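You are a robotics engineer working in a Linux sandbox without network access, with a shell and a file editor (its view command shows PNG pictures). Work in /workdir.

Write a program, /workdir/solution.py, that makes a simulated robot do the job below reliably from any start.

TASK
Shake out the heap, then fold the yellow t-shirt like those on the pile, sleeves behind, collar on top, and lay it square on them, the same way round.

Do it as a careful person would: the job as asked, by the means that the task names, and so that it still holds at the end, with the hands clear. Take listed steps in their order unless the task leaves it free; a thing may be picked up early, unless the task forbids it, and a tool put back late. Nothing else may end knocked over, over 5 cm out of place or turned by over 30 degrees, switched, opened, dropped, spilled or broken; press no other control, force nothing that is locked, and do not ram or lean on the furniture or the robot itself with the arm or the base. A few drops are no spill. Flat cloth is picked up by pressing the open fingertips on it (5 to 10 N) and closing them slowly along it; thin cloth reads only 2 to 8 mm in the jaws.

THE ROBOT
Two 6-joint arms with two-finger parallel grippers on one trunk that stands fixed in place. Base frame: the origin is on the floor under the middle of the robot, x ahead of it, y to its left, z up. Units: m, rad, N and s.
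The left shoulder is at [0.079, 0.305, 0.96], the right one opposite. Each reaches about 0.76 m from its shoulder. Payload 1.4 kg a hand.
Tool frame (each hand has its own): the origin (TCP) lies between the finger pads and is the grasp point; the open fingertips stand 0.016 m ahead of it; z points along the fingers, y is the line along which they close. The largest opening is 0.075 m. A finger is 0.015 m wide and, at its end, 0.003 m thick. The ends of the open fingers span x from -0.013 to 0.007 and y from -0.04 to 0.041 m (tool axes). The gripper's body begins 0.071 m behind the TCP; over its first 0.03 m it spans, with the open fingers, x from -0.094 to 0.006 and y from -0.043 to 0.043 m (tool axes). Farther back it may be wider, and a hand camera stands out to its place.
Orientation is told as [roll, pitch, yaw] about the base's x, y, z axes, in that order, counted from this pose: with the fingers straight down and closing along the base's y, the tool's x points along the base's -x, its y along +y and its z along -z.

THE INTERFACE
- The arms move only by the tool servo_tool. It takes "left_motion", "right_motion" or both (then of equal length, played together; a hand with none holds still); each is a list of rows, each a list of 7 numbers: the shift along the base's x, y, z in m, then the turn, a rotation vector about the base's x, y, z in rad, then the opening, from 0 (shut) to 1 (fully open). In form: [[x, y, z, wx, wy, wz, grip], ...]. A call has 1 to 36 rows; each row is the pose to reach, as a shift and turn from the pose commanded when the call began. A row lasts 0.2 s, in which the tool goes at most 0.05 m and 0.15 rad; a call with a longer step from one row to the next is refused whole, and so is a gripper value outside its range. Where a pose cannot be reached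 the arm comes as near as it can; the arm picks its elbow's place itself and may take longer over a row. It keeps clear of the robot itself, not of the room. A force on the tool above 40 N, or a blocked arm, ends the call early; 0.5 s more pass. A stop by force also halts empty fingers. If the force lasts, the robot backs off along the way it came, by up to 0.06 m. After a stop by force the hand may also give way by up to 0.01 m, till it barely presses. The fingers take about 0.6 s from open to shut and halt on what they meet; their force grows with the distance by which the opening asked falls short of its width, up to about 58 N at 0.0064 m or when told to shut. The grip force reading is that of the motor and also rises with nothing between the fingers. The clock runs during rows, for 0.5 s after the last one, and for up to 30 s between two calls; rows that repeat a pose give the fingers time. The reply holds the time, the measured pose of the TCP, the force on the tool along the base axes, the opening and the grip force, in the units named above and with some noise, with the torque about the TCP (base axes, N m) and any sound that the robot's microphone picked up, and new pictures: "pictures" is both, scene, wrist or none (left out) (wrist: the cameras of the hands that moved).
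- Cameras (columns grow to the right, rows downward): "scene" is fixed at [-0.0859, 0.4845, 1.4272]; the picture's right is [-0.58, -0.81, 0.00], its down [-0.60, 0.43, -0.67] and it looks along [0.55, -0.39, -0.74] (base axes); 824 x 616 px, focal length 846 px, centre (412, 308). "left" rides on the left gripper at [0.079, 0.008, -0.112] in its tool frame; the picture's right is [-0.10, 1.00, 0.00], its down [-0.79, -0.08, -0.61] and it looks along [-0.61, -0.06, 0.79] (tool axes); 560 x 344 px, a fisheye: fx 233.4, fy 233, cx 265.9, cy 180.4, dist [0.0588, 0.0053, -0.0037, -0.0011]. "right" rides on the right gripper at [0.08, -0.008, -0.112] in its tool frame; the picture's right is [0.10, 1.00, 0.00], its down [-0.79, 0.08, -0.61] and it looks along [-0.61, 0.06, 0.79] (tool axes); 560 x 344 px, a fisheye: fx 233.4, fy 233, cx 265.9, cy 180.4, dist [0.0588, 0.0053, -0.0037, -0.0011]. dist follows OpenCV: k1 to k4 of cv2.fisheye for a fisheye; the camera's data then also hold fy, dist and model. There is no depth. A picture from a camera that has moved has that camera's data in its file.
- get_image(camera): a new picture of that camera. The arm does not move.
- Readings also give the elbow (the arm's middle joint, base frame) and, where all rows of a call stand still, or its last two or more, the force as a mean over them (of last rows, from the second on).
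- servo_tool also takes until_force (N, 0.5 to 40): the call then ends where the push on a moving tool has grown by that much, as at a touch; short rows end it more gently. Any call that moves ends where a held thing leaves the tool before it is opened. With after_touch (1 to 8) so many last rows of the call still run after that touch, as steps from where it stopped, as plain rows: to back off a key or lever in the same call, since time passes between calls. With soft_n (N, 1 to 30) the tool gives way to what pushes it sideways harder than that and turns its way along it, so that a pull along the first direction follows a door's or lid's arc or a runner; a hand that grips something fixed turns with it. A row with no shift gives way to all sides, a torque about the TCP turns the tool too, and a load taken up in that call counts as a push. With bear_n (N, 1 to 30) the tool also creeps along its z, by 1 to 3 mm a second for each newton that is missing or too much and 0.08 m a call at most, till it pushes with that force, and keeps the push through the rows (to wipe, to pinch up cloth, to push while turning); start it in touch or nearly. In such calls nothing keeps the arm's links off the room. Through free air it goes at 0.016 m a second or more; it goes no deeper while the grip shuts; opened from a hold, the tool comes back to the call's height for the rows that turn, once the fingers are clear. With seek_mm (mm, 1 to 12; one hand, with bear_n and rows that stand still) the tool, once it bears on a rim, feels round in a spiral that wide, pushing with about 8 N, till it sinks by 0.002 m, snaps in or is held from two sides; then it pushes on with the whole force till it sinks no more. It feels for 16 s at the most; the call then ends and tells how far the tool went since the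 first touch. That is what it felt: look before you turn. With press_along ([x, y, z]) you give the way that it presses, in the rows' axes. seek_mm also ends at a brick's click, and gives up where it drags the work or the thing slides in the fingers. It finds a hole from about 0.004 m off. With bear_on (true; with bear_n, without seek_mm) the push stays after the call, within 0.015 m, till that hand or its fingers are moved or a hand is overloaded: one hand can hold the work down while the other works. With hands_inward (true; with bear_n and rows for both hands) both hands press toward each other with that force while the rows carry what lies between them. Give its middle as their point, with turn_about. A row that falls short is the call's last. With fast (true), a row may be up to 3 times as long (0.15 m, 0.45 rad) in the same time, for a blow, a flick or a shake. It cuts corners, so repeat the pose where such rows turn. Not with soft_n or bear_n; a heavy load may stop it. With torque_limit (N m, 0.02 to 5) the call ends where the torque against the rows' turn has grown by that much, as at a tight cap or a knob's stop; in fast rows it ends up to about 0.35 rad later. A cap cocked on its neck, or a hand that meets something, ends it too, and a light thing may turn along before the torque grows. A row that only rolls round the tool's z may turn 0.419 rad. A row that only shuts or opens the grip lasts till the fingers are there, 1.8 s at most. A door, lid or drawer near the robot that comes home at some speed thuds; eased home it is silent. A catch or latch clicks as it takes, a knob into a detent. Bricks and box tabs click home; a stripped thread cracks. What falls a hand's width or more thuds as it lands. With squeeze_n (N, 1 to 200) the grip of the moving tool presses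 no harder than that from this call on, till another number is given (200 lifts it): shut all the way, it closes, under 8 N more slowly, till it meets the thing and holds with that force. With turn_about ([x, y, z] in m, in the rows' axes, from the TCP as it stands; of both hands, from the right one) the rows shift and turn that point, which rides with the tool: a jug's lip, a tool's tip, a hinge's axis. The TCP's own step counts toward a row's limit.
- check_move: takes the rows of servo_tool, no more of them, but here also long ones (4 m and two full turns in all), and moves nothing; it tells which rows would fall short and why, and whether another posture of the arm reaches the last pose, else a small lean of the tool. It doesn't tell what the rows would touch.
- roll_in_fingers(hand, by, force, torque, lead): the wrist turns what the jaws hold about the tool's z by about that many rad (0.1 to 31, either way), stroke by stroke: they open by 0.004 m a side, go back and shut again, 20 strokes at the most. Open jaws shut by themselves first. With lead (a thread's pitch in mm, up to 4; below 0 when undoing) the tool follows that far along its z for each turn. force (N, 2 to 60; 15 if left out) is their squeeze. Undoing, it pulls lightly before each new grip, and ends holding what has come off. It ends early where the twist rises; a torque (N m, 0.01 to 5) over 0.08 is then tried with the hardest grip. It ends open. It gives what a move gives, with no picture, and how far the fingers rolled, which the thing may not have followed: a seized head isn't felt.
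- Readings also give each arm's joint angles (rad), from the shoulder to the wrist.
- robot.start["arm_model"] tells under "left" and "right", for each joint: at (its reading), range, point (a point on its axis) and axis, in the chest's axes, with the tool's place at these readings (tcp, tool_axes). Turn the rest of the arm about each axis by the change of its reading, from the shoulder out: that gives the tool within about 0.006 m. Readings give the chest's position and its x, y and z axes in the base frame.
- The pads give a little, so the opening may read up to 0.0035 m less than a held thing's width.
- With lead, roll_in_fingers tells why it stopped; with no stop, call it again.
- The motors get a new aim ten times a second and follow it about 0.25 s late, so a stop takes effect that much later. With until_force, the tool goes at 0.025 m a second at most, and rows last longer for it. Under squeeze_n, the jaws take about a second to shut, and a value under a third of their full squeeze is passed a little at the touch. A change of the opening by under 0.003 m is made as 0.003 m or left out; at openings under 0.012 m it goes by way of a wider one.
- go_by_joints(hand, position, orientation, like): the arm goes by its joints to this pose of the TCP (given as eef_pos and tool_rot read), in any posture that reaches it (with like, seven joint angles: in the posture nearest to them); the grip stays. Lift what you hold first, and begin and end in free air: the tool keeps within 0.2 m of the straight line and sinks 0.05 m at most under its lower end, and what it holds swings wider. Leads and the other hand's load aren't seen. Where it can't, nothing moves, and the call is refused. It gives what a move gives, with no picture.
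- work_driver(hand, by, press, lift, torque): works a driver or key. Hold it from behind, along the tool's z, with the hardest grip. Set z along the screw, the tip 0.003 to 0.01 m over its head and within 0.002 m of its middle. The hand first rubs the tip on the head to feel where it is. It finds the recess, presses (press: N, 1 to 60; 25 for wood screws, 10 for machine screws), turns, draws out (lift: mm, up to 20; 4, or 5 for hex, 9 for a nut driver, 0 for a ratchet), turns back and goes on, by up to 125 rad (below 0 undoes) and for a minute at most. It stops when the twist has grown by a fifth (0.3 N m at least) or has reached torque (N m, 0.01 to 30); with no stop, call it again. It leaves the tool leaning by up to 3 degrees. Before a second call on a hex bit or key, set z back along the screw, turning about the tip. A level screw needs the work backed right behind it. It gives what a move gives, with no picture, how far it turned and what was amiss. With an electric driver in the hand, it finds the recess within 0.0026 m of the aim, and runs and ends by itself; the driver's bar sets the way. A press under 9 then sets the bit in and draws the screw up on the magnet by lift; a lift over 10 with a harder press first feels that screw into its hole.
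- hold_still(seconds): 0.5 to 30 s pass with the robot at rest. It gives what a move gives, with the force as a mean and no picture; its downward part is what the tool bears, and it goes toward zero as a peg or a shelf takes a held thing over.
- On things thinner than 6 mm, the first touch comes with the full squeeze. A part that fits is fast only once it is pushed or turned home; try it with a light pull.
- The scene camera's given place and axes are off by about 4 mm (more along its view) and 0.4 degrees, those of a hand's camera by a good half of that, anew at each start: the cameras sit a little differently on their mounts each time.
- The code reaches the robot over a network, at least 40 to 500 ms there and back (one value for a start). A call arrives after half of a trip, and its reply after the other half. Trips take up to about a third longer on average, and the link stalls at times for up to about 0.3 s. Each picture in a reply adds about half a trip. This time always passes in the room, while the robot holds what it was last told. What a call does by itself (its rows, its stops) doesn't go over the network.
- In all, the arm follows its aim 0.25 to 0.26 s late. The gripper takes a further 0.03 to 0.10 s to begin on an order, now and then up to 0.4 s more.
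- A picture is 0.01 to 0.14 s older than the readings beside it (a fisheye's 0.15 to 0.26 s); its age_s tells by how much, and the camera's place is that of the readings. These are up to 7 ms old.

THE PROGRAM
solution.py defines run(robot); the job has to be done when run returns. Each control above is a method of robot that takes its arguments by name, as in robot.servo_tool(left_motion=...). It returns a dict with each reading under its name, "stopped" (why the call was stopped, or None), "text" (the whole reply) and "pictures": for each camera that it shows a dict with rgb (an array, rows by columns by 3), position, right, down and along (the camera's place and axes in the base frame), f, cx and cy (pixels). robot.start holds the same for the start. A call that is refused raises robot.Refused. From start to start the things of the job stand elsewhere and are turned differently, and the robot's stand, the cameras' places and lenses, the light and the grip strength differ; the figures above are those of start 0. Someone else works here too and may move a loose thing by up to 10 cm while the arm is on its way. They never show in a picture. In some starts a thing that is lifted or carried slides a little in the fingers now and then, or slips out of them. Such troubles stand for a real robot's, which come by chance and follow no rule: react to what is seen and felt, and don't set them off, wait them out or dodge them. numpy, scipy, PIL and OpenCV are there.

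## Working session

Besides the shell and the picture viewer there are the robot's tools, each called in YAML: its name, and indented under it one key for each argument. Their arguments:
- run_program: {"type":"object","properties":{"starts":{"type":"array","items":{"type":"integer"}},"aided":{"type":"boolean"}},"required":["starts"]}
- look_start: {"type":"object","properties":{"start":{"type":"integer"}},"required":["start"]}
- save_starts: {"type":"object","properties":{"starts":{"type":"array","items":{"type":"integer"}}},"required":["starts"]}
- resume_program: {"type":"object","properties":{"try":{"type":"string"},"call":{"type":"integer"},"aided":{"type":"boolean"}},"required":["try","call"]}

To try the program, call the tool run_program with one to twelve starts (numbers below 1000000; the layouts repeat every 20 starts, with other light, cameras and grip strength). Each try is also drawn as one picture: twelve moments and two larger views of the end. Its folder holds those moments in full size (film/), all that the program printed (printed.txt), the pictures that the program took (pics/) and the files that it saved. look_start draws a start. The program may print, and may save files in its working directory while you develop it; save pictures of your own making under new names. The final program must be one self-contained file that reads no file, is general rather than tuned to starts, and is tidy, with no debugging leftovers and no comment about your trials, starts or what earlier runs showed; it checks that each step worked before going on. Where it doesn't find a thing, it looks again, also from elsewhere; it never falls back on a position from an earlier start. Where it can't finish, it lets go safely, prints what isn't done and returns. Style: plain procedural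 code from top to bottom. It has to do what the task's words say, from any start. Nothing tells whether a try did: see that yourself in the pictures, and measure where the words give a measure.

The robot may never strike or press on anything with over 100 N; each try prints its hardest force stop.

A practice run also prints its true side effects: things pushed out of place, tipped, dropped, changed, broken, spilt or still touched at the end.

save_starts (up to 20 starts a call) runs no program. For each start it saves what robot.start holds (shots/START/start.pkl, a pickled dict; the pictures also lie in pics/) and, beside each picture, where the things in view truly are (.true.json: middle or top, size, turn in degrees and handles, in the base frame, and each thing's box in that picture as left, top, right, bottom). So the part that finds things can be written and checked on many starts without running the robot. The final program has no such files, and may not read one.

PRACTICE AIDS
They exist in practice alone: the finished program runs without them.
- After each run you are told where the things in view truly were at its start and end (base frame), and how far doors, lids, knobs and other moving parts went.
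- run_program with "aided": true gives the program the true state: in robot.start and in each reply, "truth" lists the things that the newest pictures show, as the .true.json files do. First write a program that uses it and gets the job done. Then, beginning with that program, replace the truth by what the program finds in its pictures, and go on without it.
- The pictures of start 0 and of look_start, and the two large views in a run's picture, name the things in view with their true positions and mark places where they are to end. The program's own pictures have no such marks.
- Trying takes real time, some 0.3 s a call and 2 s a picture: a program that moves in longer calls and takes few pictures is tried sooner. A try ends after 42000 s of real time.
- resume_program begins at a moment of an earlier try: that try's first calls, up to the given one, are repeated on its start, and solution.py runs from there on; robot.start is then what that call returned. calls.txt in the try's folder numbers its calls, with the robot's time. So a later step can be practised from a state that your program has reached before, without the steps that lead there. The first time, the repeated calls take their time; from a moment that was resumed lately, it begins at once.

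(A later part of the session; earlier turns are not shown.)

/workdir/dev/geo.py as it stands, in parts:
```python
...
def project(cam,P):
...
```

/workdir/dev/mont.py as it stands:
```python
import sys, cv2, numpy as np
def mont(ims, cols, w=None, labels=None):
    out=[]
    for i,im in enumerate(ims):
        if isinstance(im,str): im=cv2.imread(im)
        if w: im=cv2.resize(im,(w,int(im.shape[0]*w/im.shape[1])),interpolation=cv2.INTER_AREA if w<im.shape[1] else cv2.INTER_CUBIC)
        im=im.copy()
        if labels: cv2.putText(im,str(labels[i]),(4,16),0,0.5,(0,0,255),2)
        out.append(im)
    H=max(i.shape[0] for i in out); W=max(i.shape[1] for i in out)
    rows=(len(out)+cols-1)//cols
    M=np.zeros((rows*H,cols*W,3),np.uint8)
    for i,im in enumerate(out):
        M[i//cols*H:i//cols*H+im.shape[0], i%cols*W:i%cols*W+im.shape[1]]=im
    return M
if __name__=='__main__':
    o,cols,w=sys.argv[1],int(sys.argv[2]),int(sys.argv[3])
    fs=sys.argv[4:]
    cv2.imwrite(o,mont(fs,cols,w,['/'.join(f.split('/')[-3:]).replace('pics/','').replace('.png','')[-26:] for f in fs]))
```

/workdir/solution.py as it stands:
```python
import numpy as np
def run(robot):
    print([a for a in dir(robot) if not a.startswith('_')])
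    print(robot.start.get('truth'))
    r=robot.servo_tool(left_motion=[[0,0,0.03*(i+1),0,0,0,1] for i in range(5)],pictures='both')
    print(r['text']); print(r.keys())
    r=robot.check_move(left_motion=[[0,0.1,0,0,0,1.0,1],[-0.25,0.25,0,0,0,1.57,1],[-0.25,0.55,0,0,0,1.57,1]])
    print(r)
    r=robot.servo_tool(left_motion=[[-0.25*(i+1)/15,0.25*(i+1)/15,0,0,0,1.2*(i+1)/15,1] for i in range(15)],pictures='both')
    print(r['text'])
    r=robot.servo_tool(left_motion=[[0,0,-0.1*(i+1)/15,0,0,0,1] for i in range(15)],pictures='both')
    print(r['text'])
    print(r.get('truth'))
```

View /workdir/view/a.png

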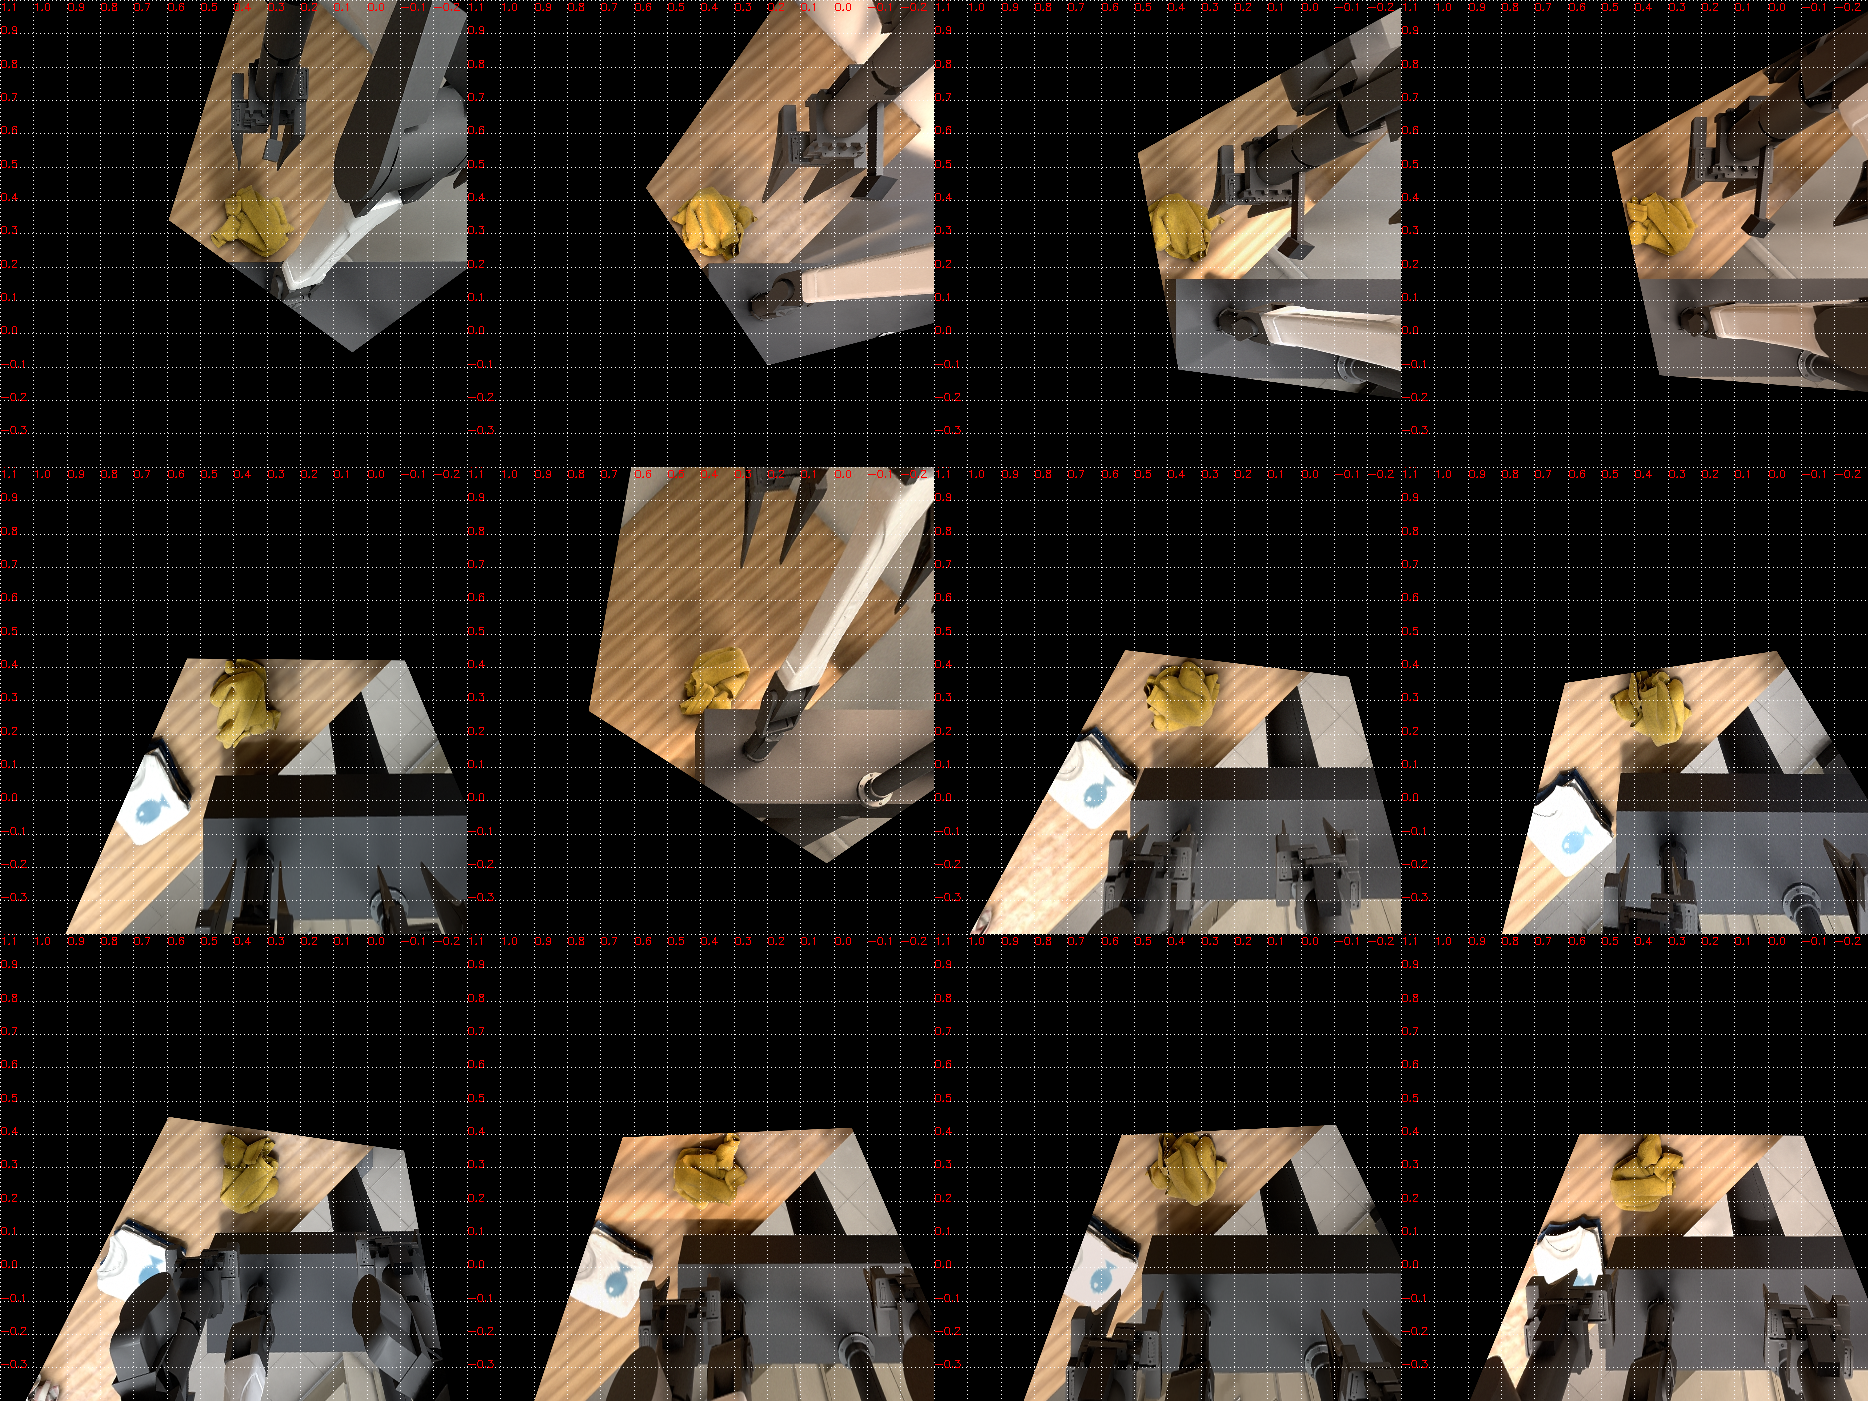

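```bash
cd /workdir; cat > dev/base.py <<'E'
import math
import time
import numpy as np
import cv2
from scipy.spatial.transform import Rotation
np.set_printoptions(precision=3, suppress=True, linewidth=200)

HANDS = ("left", "right")
BASE = {"left": np.array([0.06, 0.3, 0.96]), "right": np.array([0.06, -0.3, 0.96])}
LOW = np.array([-2.5, -1.5, 0.06, -1.51, -1.5, -2.03])
HIGH = np.array([2.5, 2.03, 3.03, 1.51, 1.5, 2.03])
UP = np.array([0.0, 0.0, 1.0])
DOWN = np.diag([-1.0, 1.0, -1.0])
TOOL = np.array([0.044, 0.0, 0.1663])
S = {}


def rot(v):
    return Rotation.from_rotvec(v).as_matrix()


def rotvec(R):
    return Rotation.from_matrix(R).as_rotvec()


def unit(v):
    v = np.asarray(v, float)
    return v / (np.linalg.norm(v) + 1e-12)


def wrap(a):
    return (a + np.pi) % (2 * np.pi) - np.pi


def forward(hand, q):
    out = np.array([math.cos(q[0]), math.sin(q[0]), 0.0])
    way = lambda a: math.sin(a) * out + math.cos(a) * UP
    a = q[1] + q[2] + q[3]
    wrist = BASE[hand] + 0.02 * out + 0.264 * way(q[1]) + 0.2522 * way(q[1] + q[2] - 0.24) + 0.074 * way(a)
    R = np.column_stack([-way(a - np.pi / 2), np.cross(UP, out), way(a)]) @ rot([-q[4], 0, 0]) @ rot([0, 0, q[5]])
    return wrist + R @ TOOL, R


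def inverse(hand, p, R):
    w = p - R @ TOOL - BASE[hand]
    az = math.atan2(w[1], w[0])
    out = np.array([math.cos(az), math.sin(az), 0.0])
    side = np.array([-out[1], out[0], 0.0])
    z = R[:, 2]
    a = math.atan2(z @ out, z[2])
    if a < -0.6:
        a += 2 * np.pi
    lean = math.asin(np.clip(z @ side, -1, 1))
    x0 = math.cos(a) * out - math.sin(a) * UP
    roll = math.atan2(-(x0 @ R[:, 1]), x0 @ R[:, 0])
    r, h = w @ out - 0.02 - 0.074 * math.sin(a), w[2] - 0.074 * math.cos(a)
    c = (r * r + h * h - 0.264 ** 2 - 0.2522 ** 2) / (2 * 0.264 * 0.2522)
    if abs(c) > 0.992:
        return None
    bend = math.acos(c)
    a1 = math.atan2(r, h) - math.atan2(0.2522 * math.sin(bend), 0.264 + 0.2522 * c)
    q = np.array([az, a1, bend + 0.24, a - a1 - bend - 0.24, lean, roll])
    return q if np.all(q > LOW) and np.all(q < HIGH) else None


def aim(yaw, tilt=0.0, toward=None):
    toward = yaw if toward is None else toward
    return rot(tilt * np.array([math.sin(toward), -math.cos(toward), 0])) @ rot(yaw * UP) @ DOWN


def azimuth(hand, p):
    return math.atan2(p[1] - BASE[hand][1], p[0] - BASE[hand][0])


def measured(hand):
    r = S["reply"]
    return np.array(r[hand + "_eef_pos"]), Rotation.from_euler("xyz", r[hand + "_tool_rot"]).as_matrix() @ DOWN


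def begin(robot):
    S.update(robot=robot, reply=robot.start, pose={}, grip={})
    for hand in HANDS:
        S["pose"][hand] = measured(hand)
        S["grip"][hand] = 1.0 if robot.start[hand + "_opening"] > 0.04 else 0.0


def play(paths, **options):
    """paths: hand -> list of (p, R, grip), one a row."""
    n = max(len(v) for v in paths.values())
    paths = {h: list(v) + [v[-1]] * (n - len(v)) for h, v in paths.items()}
    for i in range(0, n, 36):
        rows = {}
        for h, path in paths.items():
            p0, R0 = S["pose"][h]
            rows[h + "_motion"] = [[*map(float, p - p0), *map(float, rotvec(R @ R0.T)), float(g)] for p, R, g in path[i:i + 36]]
        t0 = time.time()
        r = S["reply"] = S["robot"].servo_tool(**rows, **options)
        for h, path in paths.items():
            p, R, g = path[i:i + 36][-1]
            short = [v for k, v in r.items() if k.startswith(h + " hand")]
            S["grip"][h] = g
            S["pose"][h] = measured(h) if r["stopped"] or short or "bear_n" in options else (p, R)
            m = measured(h)
            print("  t=%.1f (%.1fs real)" % (r["t"], time.time() - t0), h, "to", p, "err", m[0] - p, rotvec(m[1] @ R.T), "F", r[h + "_force"], "open", r[h + "_opening"], r[h + "_finger_force"], r["stopped"] or "", short or "", r.get("sound", ""))
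        if r["stopped"]:
            break
    return r


def line(a, b, grip, step=0.04, turn=0.13, n=None):
    w = rotvec(b[1] @ a[1].T)
    n = n or max(1, math.ceil(np.linalg.norm(b[0] - a[0]) / step), math.ceil(np.linalg.norm(w) / turn))
    return [(a[0] + (b[0] - a[0]) * k / n, rot(w * k / n) @ a[1], grip) for k in range(1, n + 1)]


def swing(hand, a, b, grip, step=0.045, turn=0.14):
    qa, qb = inverse(hand, *a), inverse(hand, *b)
    if qa is None or qb is None:
        print("swing: no joints", hand, qa, qb)
        return line(a, b, grip)
    fine = [forward(hand, qa + (qb - qa) * k / 20) for k in range(21)]
    worst = max(max(np.linalg.norm(v[0] - u[0]) / step, np.linalg.norm(rotvec(v[1] @ u[1].T)) / turn) for u, v in zip(fine, fine[1:]))
    n = max(1, math.ceil(20 * worst))
    return [(*forward(hand, qa + (qb - qa) * k / n), grip) for k in range(1, n + 1)]


def go(hand, p, R=None, grip=None, step=0.04, **options):
    a = S["pose"][hand]
    return play({hand: line(a, (np.array(p, float), a[1] if R is None else R), S["grip"][hand] if grip is None else grip, step)}, **options)


def fly(hand, p, R, grip=None, **options):
    return play({hand: swing(hand, S["pose"][hand], (np.array(p, float), R), S["grip"][hand] if grip is None else grip)}, **options)


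def truth():
    for t in S["reply"].get("truth", []):
        if t["name"].startswith("yellow"):
            return t
E
python3 - <<'E'
import sys; sys.path.insert(0,'dev')
from base import *
import pickle
d=pickle.load(open('shots/0/start.pkl','rb')); S['reply']=d
for h in HANDS:
    p,R=measured(h); q=inverse(h,p,R); print(q,d[h+'_joint angles']); print(forward(h,q)[0]-p, rotvec(forward(h,q)[1]@R.T))
for k in range(5):
    q=np.random.uniform([-1,0,.5,-1,-1,-2],[1,1,2,1,1,2]); print(q-inverse('left',*forward('left',q)))
# reach on table by tilt
for tilt in [0,.2,.4,.5,.6,.7,.8,1.0,1.2,1.57,2.0]:
    o=[]
    for z in [0.755,0.85,0.95,1.05,1.15,1.25,1.35,1.45]:
        rs=[r for r in np.arange(0.05,0.8,0.005) if inverse('left',np.array([0.06+r,0.3,z]),aim(0,tilt)) is not None]
        o.append('%.2f-%.2f'%(rs[0],rs[-1]) if rs else '    -    ')
    print(tilt,*o)
E
cat > dev/e1.py <<'E'
def run(robot):
    begin(robot)
    c=np.array(truth()['centre'])
    fly('right',[0.3,-0.1,1.1],aim(1.0,1.2))
    R=aim(0)
    go('left',[c[0],c[1],0.85],R)
    go('left',[c[0],c[1],0.775],R,step=0.015,pictures='both')
    p=S['pose']['left'][0]
    play({'left':[(p,R,g) for g in (0.8,0.6,0.4,0.2,0,0,0)]},pictures='both')
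    go('left',[c[0],c[1],0.95])
    robot.get_image(camera='right')
    fly('left',[0.5,0.25,1.3],aim(-0.1,1.2),pictures='both')
    r=robot.get_image(camera='right'); print(r.get('truth'))
    p,R=S['pose']['left']
    play({'left':[(p+np.array([0,0,d]),R,0) for d in (0.05,0.05,-0.05,-0.05,0.05,0.05,-0.05,-0.05,0,0)]},fast=True)
    r=robot.get_image(camera='right'); print(r.get('truth'))
    robot.hold_still(seconds=2)
    r=robot.get_image(camera='right'); print(r.get('truth'))
E
cat dev/base.py dev/e1.py > solution.py
```

```text
[0.258 0.115 1.718 1.308 0.006 0.263] [-0.258, 0.115, 0.0, 1.717, 1.309, 1.576, -0.262]
[0. 0. 0.] [ 0. -0. -0.]
[0.898 0.564 1.111 1.464 0.005 0.894] [0.897, 0.562, 0.0, 1.114, 1.463, 1.566, 0.894]
[0. 0. 0.] [ 0. -0.  0.]
[ 0.  0.  0.  0.  0. -0.]
[ 0.  0.  0. -0.  0.  0.]
[ 0.  0. -0.  0.  0. -0.]
[ 0.  0. -0.  0. -0.  0.]
[-0. -0.  0. -0.  0.  0.]
0 0.06-0.48 0.05-0.47 0.05-0.41     -         -         -         -         -    
0.2 0.11-0.53 0.05-0.52 0.05-0.48 0.15-0.36     -         -         -         -    
0.4 0.16-0.58 0.05-0.57 0.05-0.53 0.10-0.46     -         -         -         -    
0.5 0.18-0.61 0.07-0.59 0.05-0.56 0.09-0.49 0.28-0.30     -         -         -    
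0.6 0.21-0.63 0.09-0.62 0.06-0.58 0.07-0.52 0.18-0.41     -         -         -    
0.7 0.23-0.65 0.12-0.64 0.07-0.61 0.07-0.55 0.14-0.46     -         -         -    
0.8 0.25-0.67 0.18-0.66 0.09-0.64 0.09-0.58 0.11-0.49     -         -         -    
1.0 0.30-0.71 0.27-0.71 0.15-0.68 0.12-0.64 0.12-0.56 0.15-0.43     -         -    
1.2 0.41-0.73 0.32-0.74 0.20-0.72 0.14-0.69 0.14-0.63 0.14-0.52     -         -    
1.57 0.59-0.74 0.53-0.77 0.34-0.77 0.22-0.75 0.17-0.71 0.17-0.65 0.17-0.53     -    
2.0 0.68-0.69 0.69-0.74 0.66-0.76 0.57-0.77 0.22-0.75 0.17-0.71 0.17-0.65 0.17-0.54
```

run_program:
  starts: [15]
  aided: true

```text
start 15: the program ran to its end; ended at 26 s after 12 calls; force stops 0; side effects: child tee is still touched; picture: runs/004_start15/film.png
truly, at the start (base frame, m): yellow t-shirt middle [0.305, 0.368, 0.767], its own corners (two of the hem, then the upper outer ends) [[0.26, 0.403, 0.742], [0.253, 0.32, 0.742], [0.266, 0.278, 0.741], [0.293, 0.459, 0.741]], the middle of its top edge [0.386, 0.302, 0.749], 20% lying open; folded white t-shirt middle [0.031, 0.655, 0.771], turned -27.0 degrees; folded blue t-shirt middle [0.03, 0.669, 0.75], turned -30.0 degrees
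truly, at the end (base frame, m): yellow t-shirt middle [0.525, 0.254, 1.224], its own corners (two of the hem, then the upper outer ends) [[0.513, 0.243, 1.136], [0.525, 0.236, 1.232], [0.517, 0.184, 1.198], [0.541, 0.324, 1.008]], the middle of its top edge [0.569, 0.16, 1.18], 12% lying open
  t=3.5 (3.5s real) right to [ 0.3 -0.1  1.1] err [-0.    -0.    -0.001] [-0.008  0.005 -0.003] F [0.8, 1.6, 3.5] open 0.0749 0.1   
  t=5.1 (1.7s real) left to [0.305 0.368 0.85 ] err [0.001 0.001 0.001] [-0.002 -0.003 -0.007] F [0.2, 0.7, 2.7] open 0.0749 0.2   
  t=6.9 (12.8s real) left to [0.305 0.368 0.775] err [-0.    -0.001  0.001] [-0.002 -0.001 -0.007] F [0.1, 0.7, 4.4] open 0.0749 0.2   
  t=15.3 (106.2s real) left to [0.305 0.368 0.775] err [-0.001 -0.002  0.   ] [-0.005  0.002  0.003] F [0.3, 1.0, 2.8] open 0.0106 49.3   
  t=17.4 (32.6s real) left to [0.305 0.368 0.95 ] err [ 0.    -0.001 -0.001] [-0.005 -0.     0.007] F [0.0, -1.1, -4.5] open 0.0106 49.4   
  t=20.8 (54.5s real) left to [0.5  0.25 1.3 ] err [ 0.    -0.    -0.006] [0.007 0.017 0.002] F [1.9, -0.4, 2.6] open 0.0106 48.7   
[{'name': 'yellow t-shirt', 'centre': [0.525, 0.254, 1.218], 'corners': [[0.529, 0.144, 1.195], [0.581, 0.245, 1.08], [0.532, 0.34, 1.009], [0.46, 0.245, 1.262]], 'top_z': 1.369, 'own_corners': [[0.513, 0.243, 1.13], [0.524, 0.236, 1.226], [0.516, 0.184, 1.192], [0.544, 0.324, 1.002]], 'lies_open': 0.12, 'neck': [0.568, 0.159, 1.174]}]
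  t=22.5 (20.0s real) left to [0.5  0.25 1.3 ] err [ 0.    -0.    -0.001] [0.005 0.004 0.001] F [-2.2, 1.0, -2.3] open 0.0106 47.9  ["row 1 (row 1: the arm can't take that pose from this posture; short by 0.049 m and 0.0 rad)"] 
[{'name': 'yellow t-shirt', 'centre': [0.525, 0.254, 1.224], 'corners': [[0.53, 0.143, 1.202], [0.568, 0.154, 1.19], [0.555, 0.32, 1.029], [0.508, 0.333, 1.038]], 'top_z': 1.375, 'own_corners': [[0.514, 0.242, 1.136], [0.525, 0.235, 1.232], [0.516, 0.184, 1.199], [0.543, 0.323, 1.008]], 'lies_open': 0.12, 'neck': [0.567, 0.159, 1.181]}]
[{'name': 'yellow t-shirt', 'centre': [0.525, 0.254, 1.224], 'corners': [[0.474, 0.214, 1.21], [0.569, 0.155, 1.189], [0.553, 0.321, 1.03], [0.507, 0.335, 1.038]], 'top_z': 1.375, 'own_corners': [[0.513, 0.243, 1.136], [0.525, 0.236, 1.232], [0.517, 0.184, 1.198], [0.541, 0.324, 1.008]], 'lies_open': 0.12, 'neck': [0.569, 0.16, 1.18]}]
```

```bash
cd /workdir; ls runs/004_start15/pics/*.png; python3 dev/mont.py view/a.png 3 660 $(ls runs/004_start15/pics/*.png | tail -n +4)
```

```text
runs/004_start15/pics/000_left.png
runs/004_start15/pics/000_right.png
runs/004_start15/pics/000_scene.png
runs/004_start15/pics/004_left.png
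runs/004_start15/pics/004_scene.png
runs/004_start15/pics/005_left.png
runs/004_start15/pics/005_scene.png
runs/004_start15/pics/007_right.png
runs/004_start15/pics/008_left.png
runs/004_start15/pics/008_scene.png
runs/004_start15/pics/009_right.png
runs/004_start15/pics/011_right.png
runs/004_start15/pics/013_right.png
```

View /workdir/view/a.png

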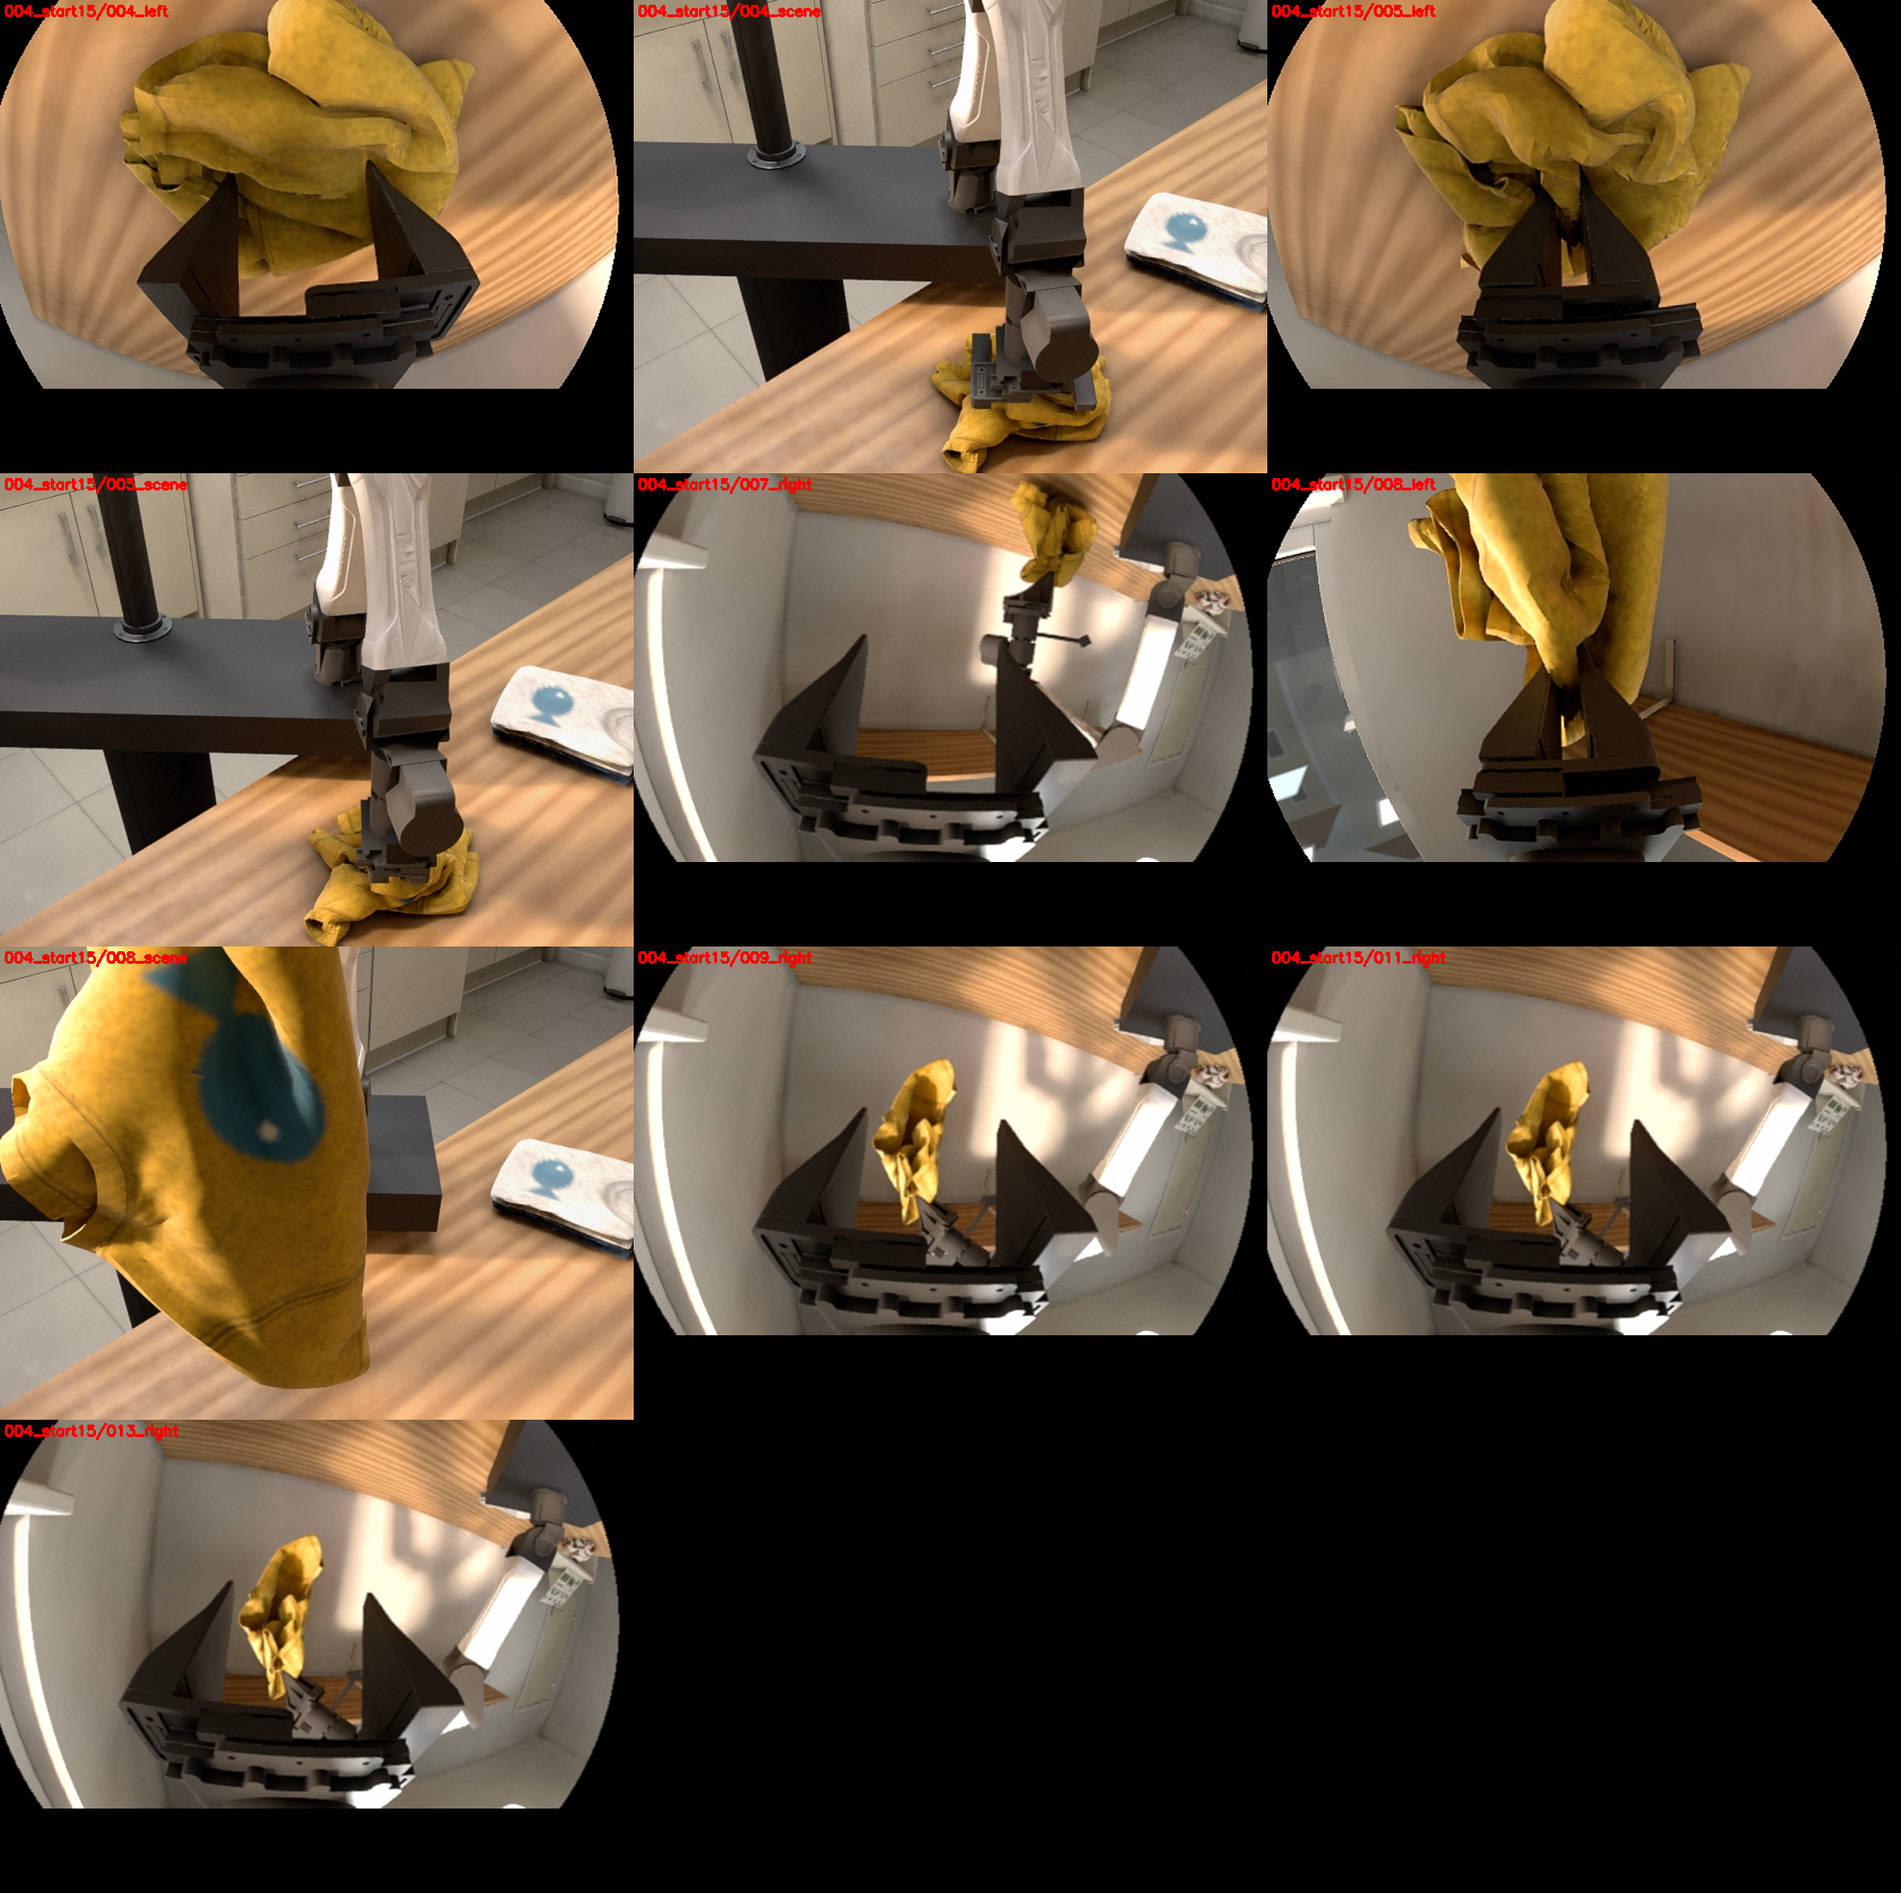

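```bash
cd /workdir; cat > dev/viewsearch.py <<'E'
import sys; sys.path.insert(0,'dev')
from base import *; from geo import *
import pickle
d=pickle.load(open('shots/0/start.pkl','rb')); S['reply']=d
mount={}
for h in HANDS:
    p,R=measured(h); c=d['pictures'][h]
    mount[h]=(R.T@(c['position']-p), R.T@np.column_stack([c['right'],c['down'],c['along']]))
    print(h,mount[h])
def cam(h,q):
    p,R=forward(h,q); c=dict(d['pictures'][h]); A=R@mount[h][1]
    c.update(position=p+R@mount[h][0],right=A[:,0],down=A[:,1],along=A[:,2]); return c
M=np.zeros((344,560),np.uint8); cv2.circle(M,(266,180),275,1,-1)
cv2.fillPoly(M,[np.array([(250,135),(290,135),(355,240),(400,280),(400,344),(150,344),(150,280),(175,240)])],0)
D=cv2.distanceTransform(np.pad(M,1),cv2.DIST_L2,3)[1:-1,1:-1]
def score(h,q,C,rad):
    c=cam(h,q); a=np.linspace(0,6.28,16,endpoint=False)
    P=np.concatenate([C+np.stack([r*np.cos(a),r*np.sin(a),0*a],1) for r in (rad,rad*0.6,rad*.2)])
    uv=project(c,P); u=np.clip(uv[:,0],0,559).astype(int); v=np.clip(uv[:,1],0,343).astype(int)
    vis=np.minimum(D[v,u],8)/8*(uv[:,0]>0)*(uv[:,1]>0)
    dd=P-c['position']; dist=np.linalg.norm(dd,axis=1); hh=-dd[:,2]
    p,R=forward(h,q)
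    if p[2]<0.95 or c['position'][2]<0.95 or p[2]>1.4: return -9,0,0
    res=(dist**2/hh)/233*1000
    return vis.mean()-0.08*res.mean()-0.03*res.max(),vis.mean(),res.mean()
if __name__=='__main__':
  rng=np.random.default_rng(0)
  for h,C,rad in [('left',[0.43,0.27,0.745],0.28),('right',[0.43,0.27,0.745],0.28),('left',[0.05,0.6,0.78],0.2)]:
    C=np.array(C); res=[]
    for rep in range(5):
        best=(-99,);bq=None
        for k in range(1500):
            q=rng.uniform(LOW,HIGH) if k<600 else np.clip(bq+rng.normal(size=6)*0.3*rng.random()**2,LOW+.05,HIGH-.05)
            if k<600: q[0]=azimuth(h,C)+rng.normal()*0.5; q[1]=rng.uniform(-0.7,1); q[3]=1.45
            s=score(h,q,C,rad)
            if s[0]>best[0]: best=s;bq=q
        print(h,np.round(best,3),bq,cam(h,bq)['position'],cam(h,bq)['along'],forward(h,bq)[0])
E
python3 dev/viewsearch.py
```

```text
left (array([ 0.08 ,  0.007, -0.112]), array([[-0.098, -0.788, -0.607],
       [ 0.995, -0.077, -0.06 ],
       [ 0.001, -0.61 ,  0.792]]))
right (array([ 0.081, -0.007, -0.112]), array([[ 0.096, -0.788, -0.608],
       [ 0.995,  0.075,  0.06 ],
       [-0.001, -0.611,  0.791]]))
left [0.65 1.   2.96] [-0.006 -0.04   1.019  1.377 -0.067 -1.878] [0.345 0.175 1.347] [ 0.501  0.54  -0.676] [0.416 0.245 1.252]
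left [0.654 0.999 2.966] [ 0.339  0.099  0.863  1.46  -0.508 -1.603] [0.341 0.257 1.364] [ 0.594  0.365 -0.717] [0.424 0.302 1.264]
left [0.641 1.    2.968] [ 0.1    0.117  0.894  1.408 -0.112  1.709] [0.385 0.448 1.313] [ 0.435 -0.637 -0.636] [0.448 0.364 1.224]
left [0.627 0.999 3.027] [-0.56  -0.223  1.365  1.456  0.772  0.775] [0.211 0.327 1.289] [ 0.791 -0.239 -0.563] [0.321 0.299 1.211]
left [0.627 0.998 3.053] [-0.894 -0.293  1.431  1.394  0.827  1.055] [0.22  0.284 1.315] [ 0.626 -0.453 -0.635] [0.31  0.226 1.227]
right [0.63  0.999 3.067] [ 1.264  0.742  0.125  1.337 -0.099 -1.977] [0.314 0.116 1.335] [-0.282  0.617 -0.735] [0.279 0.204 1.233]
right [0.599 0.937 2.57 ] [ 1.386  0.742  1.128  1.388 -0.849 -1.602] [0.265 0.129 1.122] [ 0.155 -0.224 -0.962] [0.291 0.098 0.99 ]
right [0.579 0.956 2.912] [ 1.418  0.363  1.492  1.267 -0.846 -1.857] [0.239 0.086 1.175] [ 0.182 -0.241 -0.953] [0.269 0.053 1.043]
right [0.603 0.996 3.135] [ 1.27   0.85   0.121  1.326 -0.685 -1.121] [0.293 0.033 1.258] [ 0.311  0.814 -0.49 ] [0.34  0.144 1.19 ]
right [0.614 1.    3.119] [ 1.122  0.786  0.114  1.288 -0.307 -1.46 ] [0.368 0.028 1.29 ] [ 0.025  0.843 -0.537] [0.376 0.144 1.215]
left [0.754 1.    2.108] [1.261 0.064 1.427 1.138 0.19  1.627] [0.039 0.663 1.219] [ 0.53   0.203 -0.823] [0.108 0.695 1.105]
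left [0.763 0.999 2.066] [1.138 0.259 1.245 1.381 0.678 0.823] [0.073 0.587 1.217] [ 0.14   0.585 -0.799] [0.088 0.668 1.106]
left [0.767 1.    2.053] [1.182 0.269 1.238 1.345 0.646 0.887] [0.061 0.6   1.215] [ 0.159  0.574 -0.804] [0.078 0.679 1.104]
left [0.761 1.    2.1  ] [ 1.989  0.265  1.2    1.352 -0.577 -1.17 ] [0.053 0.618 1.227] [-0.252  0.525 -0.813] [0.023 0.69  1.114]
left [0.751 0.999 2.122] [1.309 0.219 1.231 1.25  0.283 1.432] [0.02  0.666 1.22 ] [ 0.461  0.312 -0.831] [0.079 0.712 1.104]
```

```bash
cd /workdir; python3 - <<'E' >> dev/base.py
import pickle
L=[pickle.load(open(f'shots/{i}/start.pkl','rb'))['left_eef_pos'] for i in range(20)]
print("\n\ndef start_id():\n    L = np.array(%s)\n    return int(np.argmin(np.linalg.norm(L - S['robot'].start['left_eef_pos'], axis=1)))"%L)
E
cat >> dev/base.py <<'E'


def path_through(hand, poses, grip, step=0.045):
    rows, a = [], S["pose"][hand]
    for b in poses:
        rows += swing(hand, a, b, grip, step)
        a = b
    return rows


def reach(hand, p, roll=0.0, least=0.0):
    az = azimuth(hand, p)
    for tilt in np.arange(least, 2.2, 0.03):
        if inverse(hand, np.array(p, float), aim(az + roll, tilt, az)) is not None:
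            R = aim(az + roll, tilt + (0.06 if tilt > least else 0), az)
            return np.array(p, float), R
    raise ValueError(p)


def show(tag=""):
    t = truth()
    print(tag, "TRUTH", {k: v for k, v in (t or {}).items() if k not in ("name", "corners", "box")})

VIEW = np.array([0.0, -0.04, 1.02, 1.38, -0.07, -1.88])
E
cat > dev/e2.py <<'E'
def run(robot):
    begin(robot)
    sid=start_id(); print('start',sid,time.time())
    t=truth(); c=np.array(t['centre'])
    fly('right',[0.25,-0.2,1.1],aim(0.9,1.0))
    if sid==15:
        R=aim(0); go('left',[0.45,0.15,0.77],R)
        for z in np.arange(0.762,0.735,-0.004): go('left',[0.45,0.15,z],R)
        go('left',[0.45,0.15,0.9],R)
    g={15:t['neck'],14:t['own_corners'][3],12:t['own_corners'][2],11:t['centre']}[sid]
    g=np.array(g); 
    d=unit((c-g)[:2]); 
    if sid!=11: g[:2]+=0.012*d
    yaw=math.atan2(d[1],d[0]) if sid!=11 else 0
    yaw=wrap(2*yaw)/2
    R=aim(yaw)
    go('left',[g[0],g[1],0.84],R,pictures='wrist')
    go('left',[g[0],g[1],0.752 if sid!=11 else 0.8],R,step=0.03)
    go('left',S['pose']['left'][0],grip=0,pictures='wrist')
    play({'left':path_through('left',[(np.array([g[0],g[1],0.9]),R),reach('left',[0.45,0.4,1.33],0,1.5)],0)})
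    S['reply']=robot.get_image(camera='right'); show('hang')
    p,R=S['pose']['left']
    play({'left':[(p+np.array([0,0,d]),R,0) for d in (-0.12,-0.12,0,0,-0.12,-0.12,0,0)]},fast=True)
    S['reply']=robot.get_image(camera='right'); show('shaken')
    low=min(q[2] for q in truth()['own_corners']); L=p[2]-low
    print('hanging length',L)
    a=np.array([0.42,0.52,0.74+L]); b=np.array([0.48,0.0,0.78])
    poses=[reach('left',a+(b-a)*k/6) for k in range(7)]
    play({'left':path_through('left',poses,0)})
    go('left',S['pose']['left'][0],grip=1)
    go('left',S['pose']['left'][0]+[0,0,0.1])
    fly('left',*forward('left',VIEW),grip=0,pictures='both'); show('laid')
    print('end',time.time())
E
cat dev/base.py dev/e2.py > solution.py
```

```text
(no output)
```

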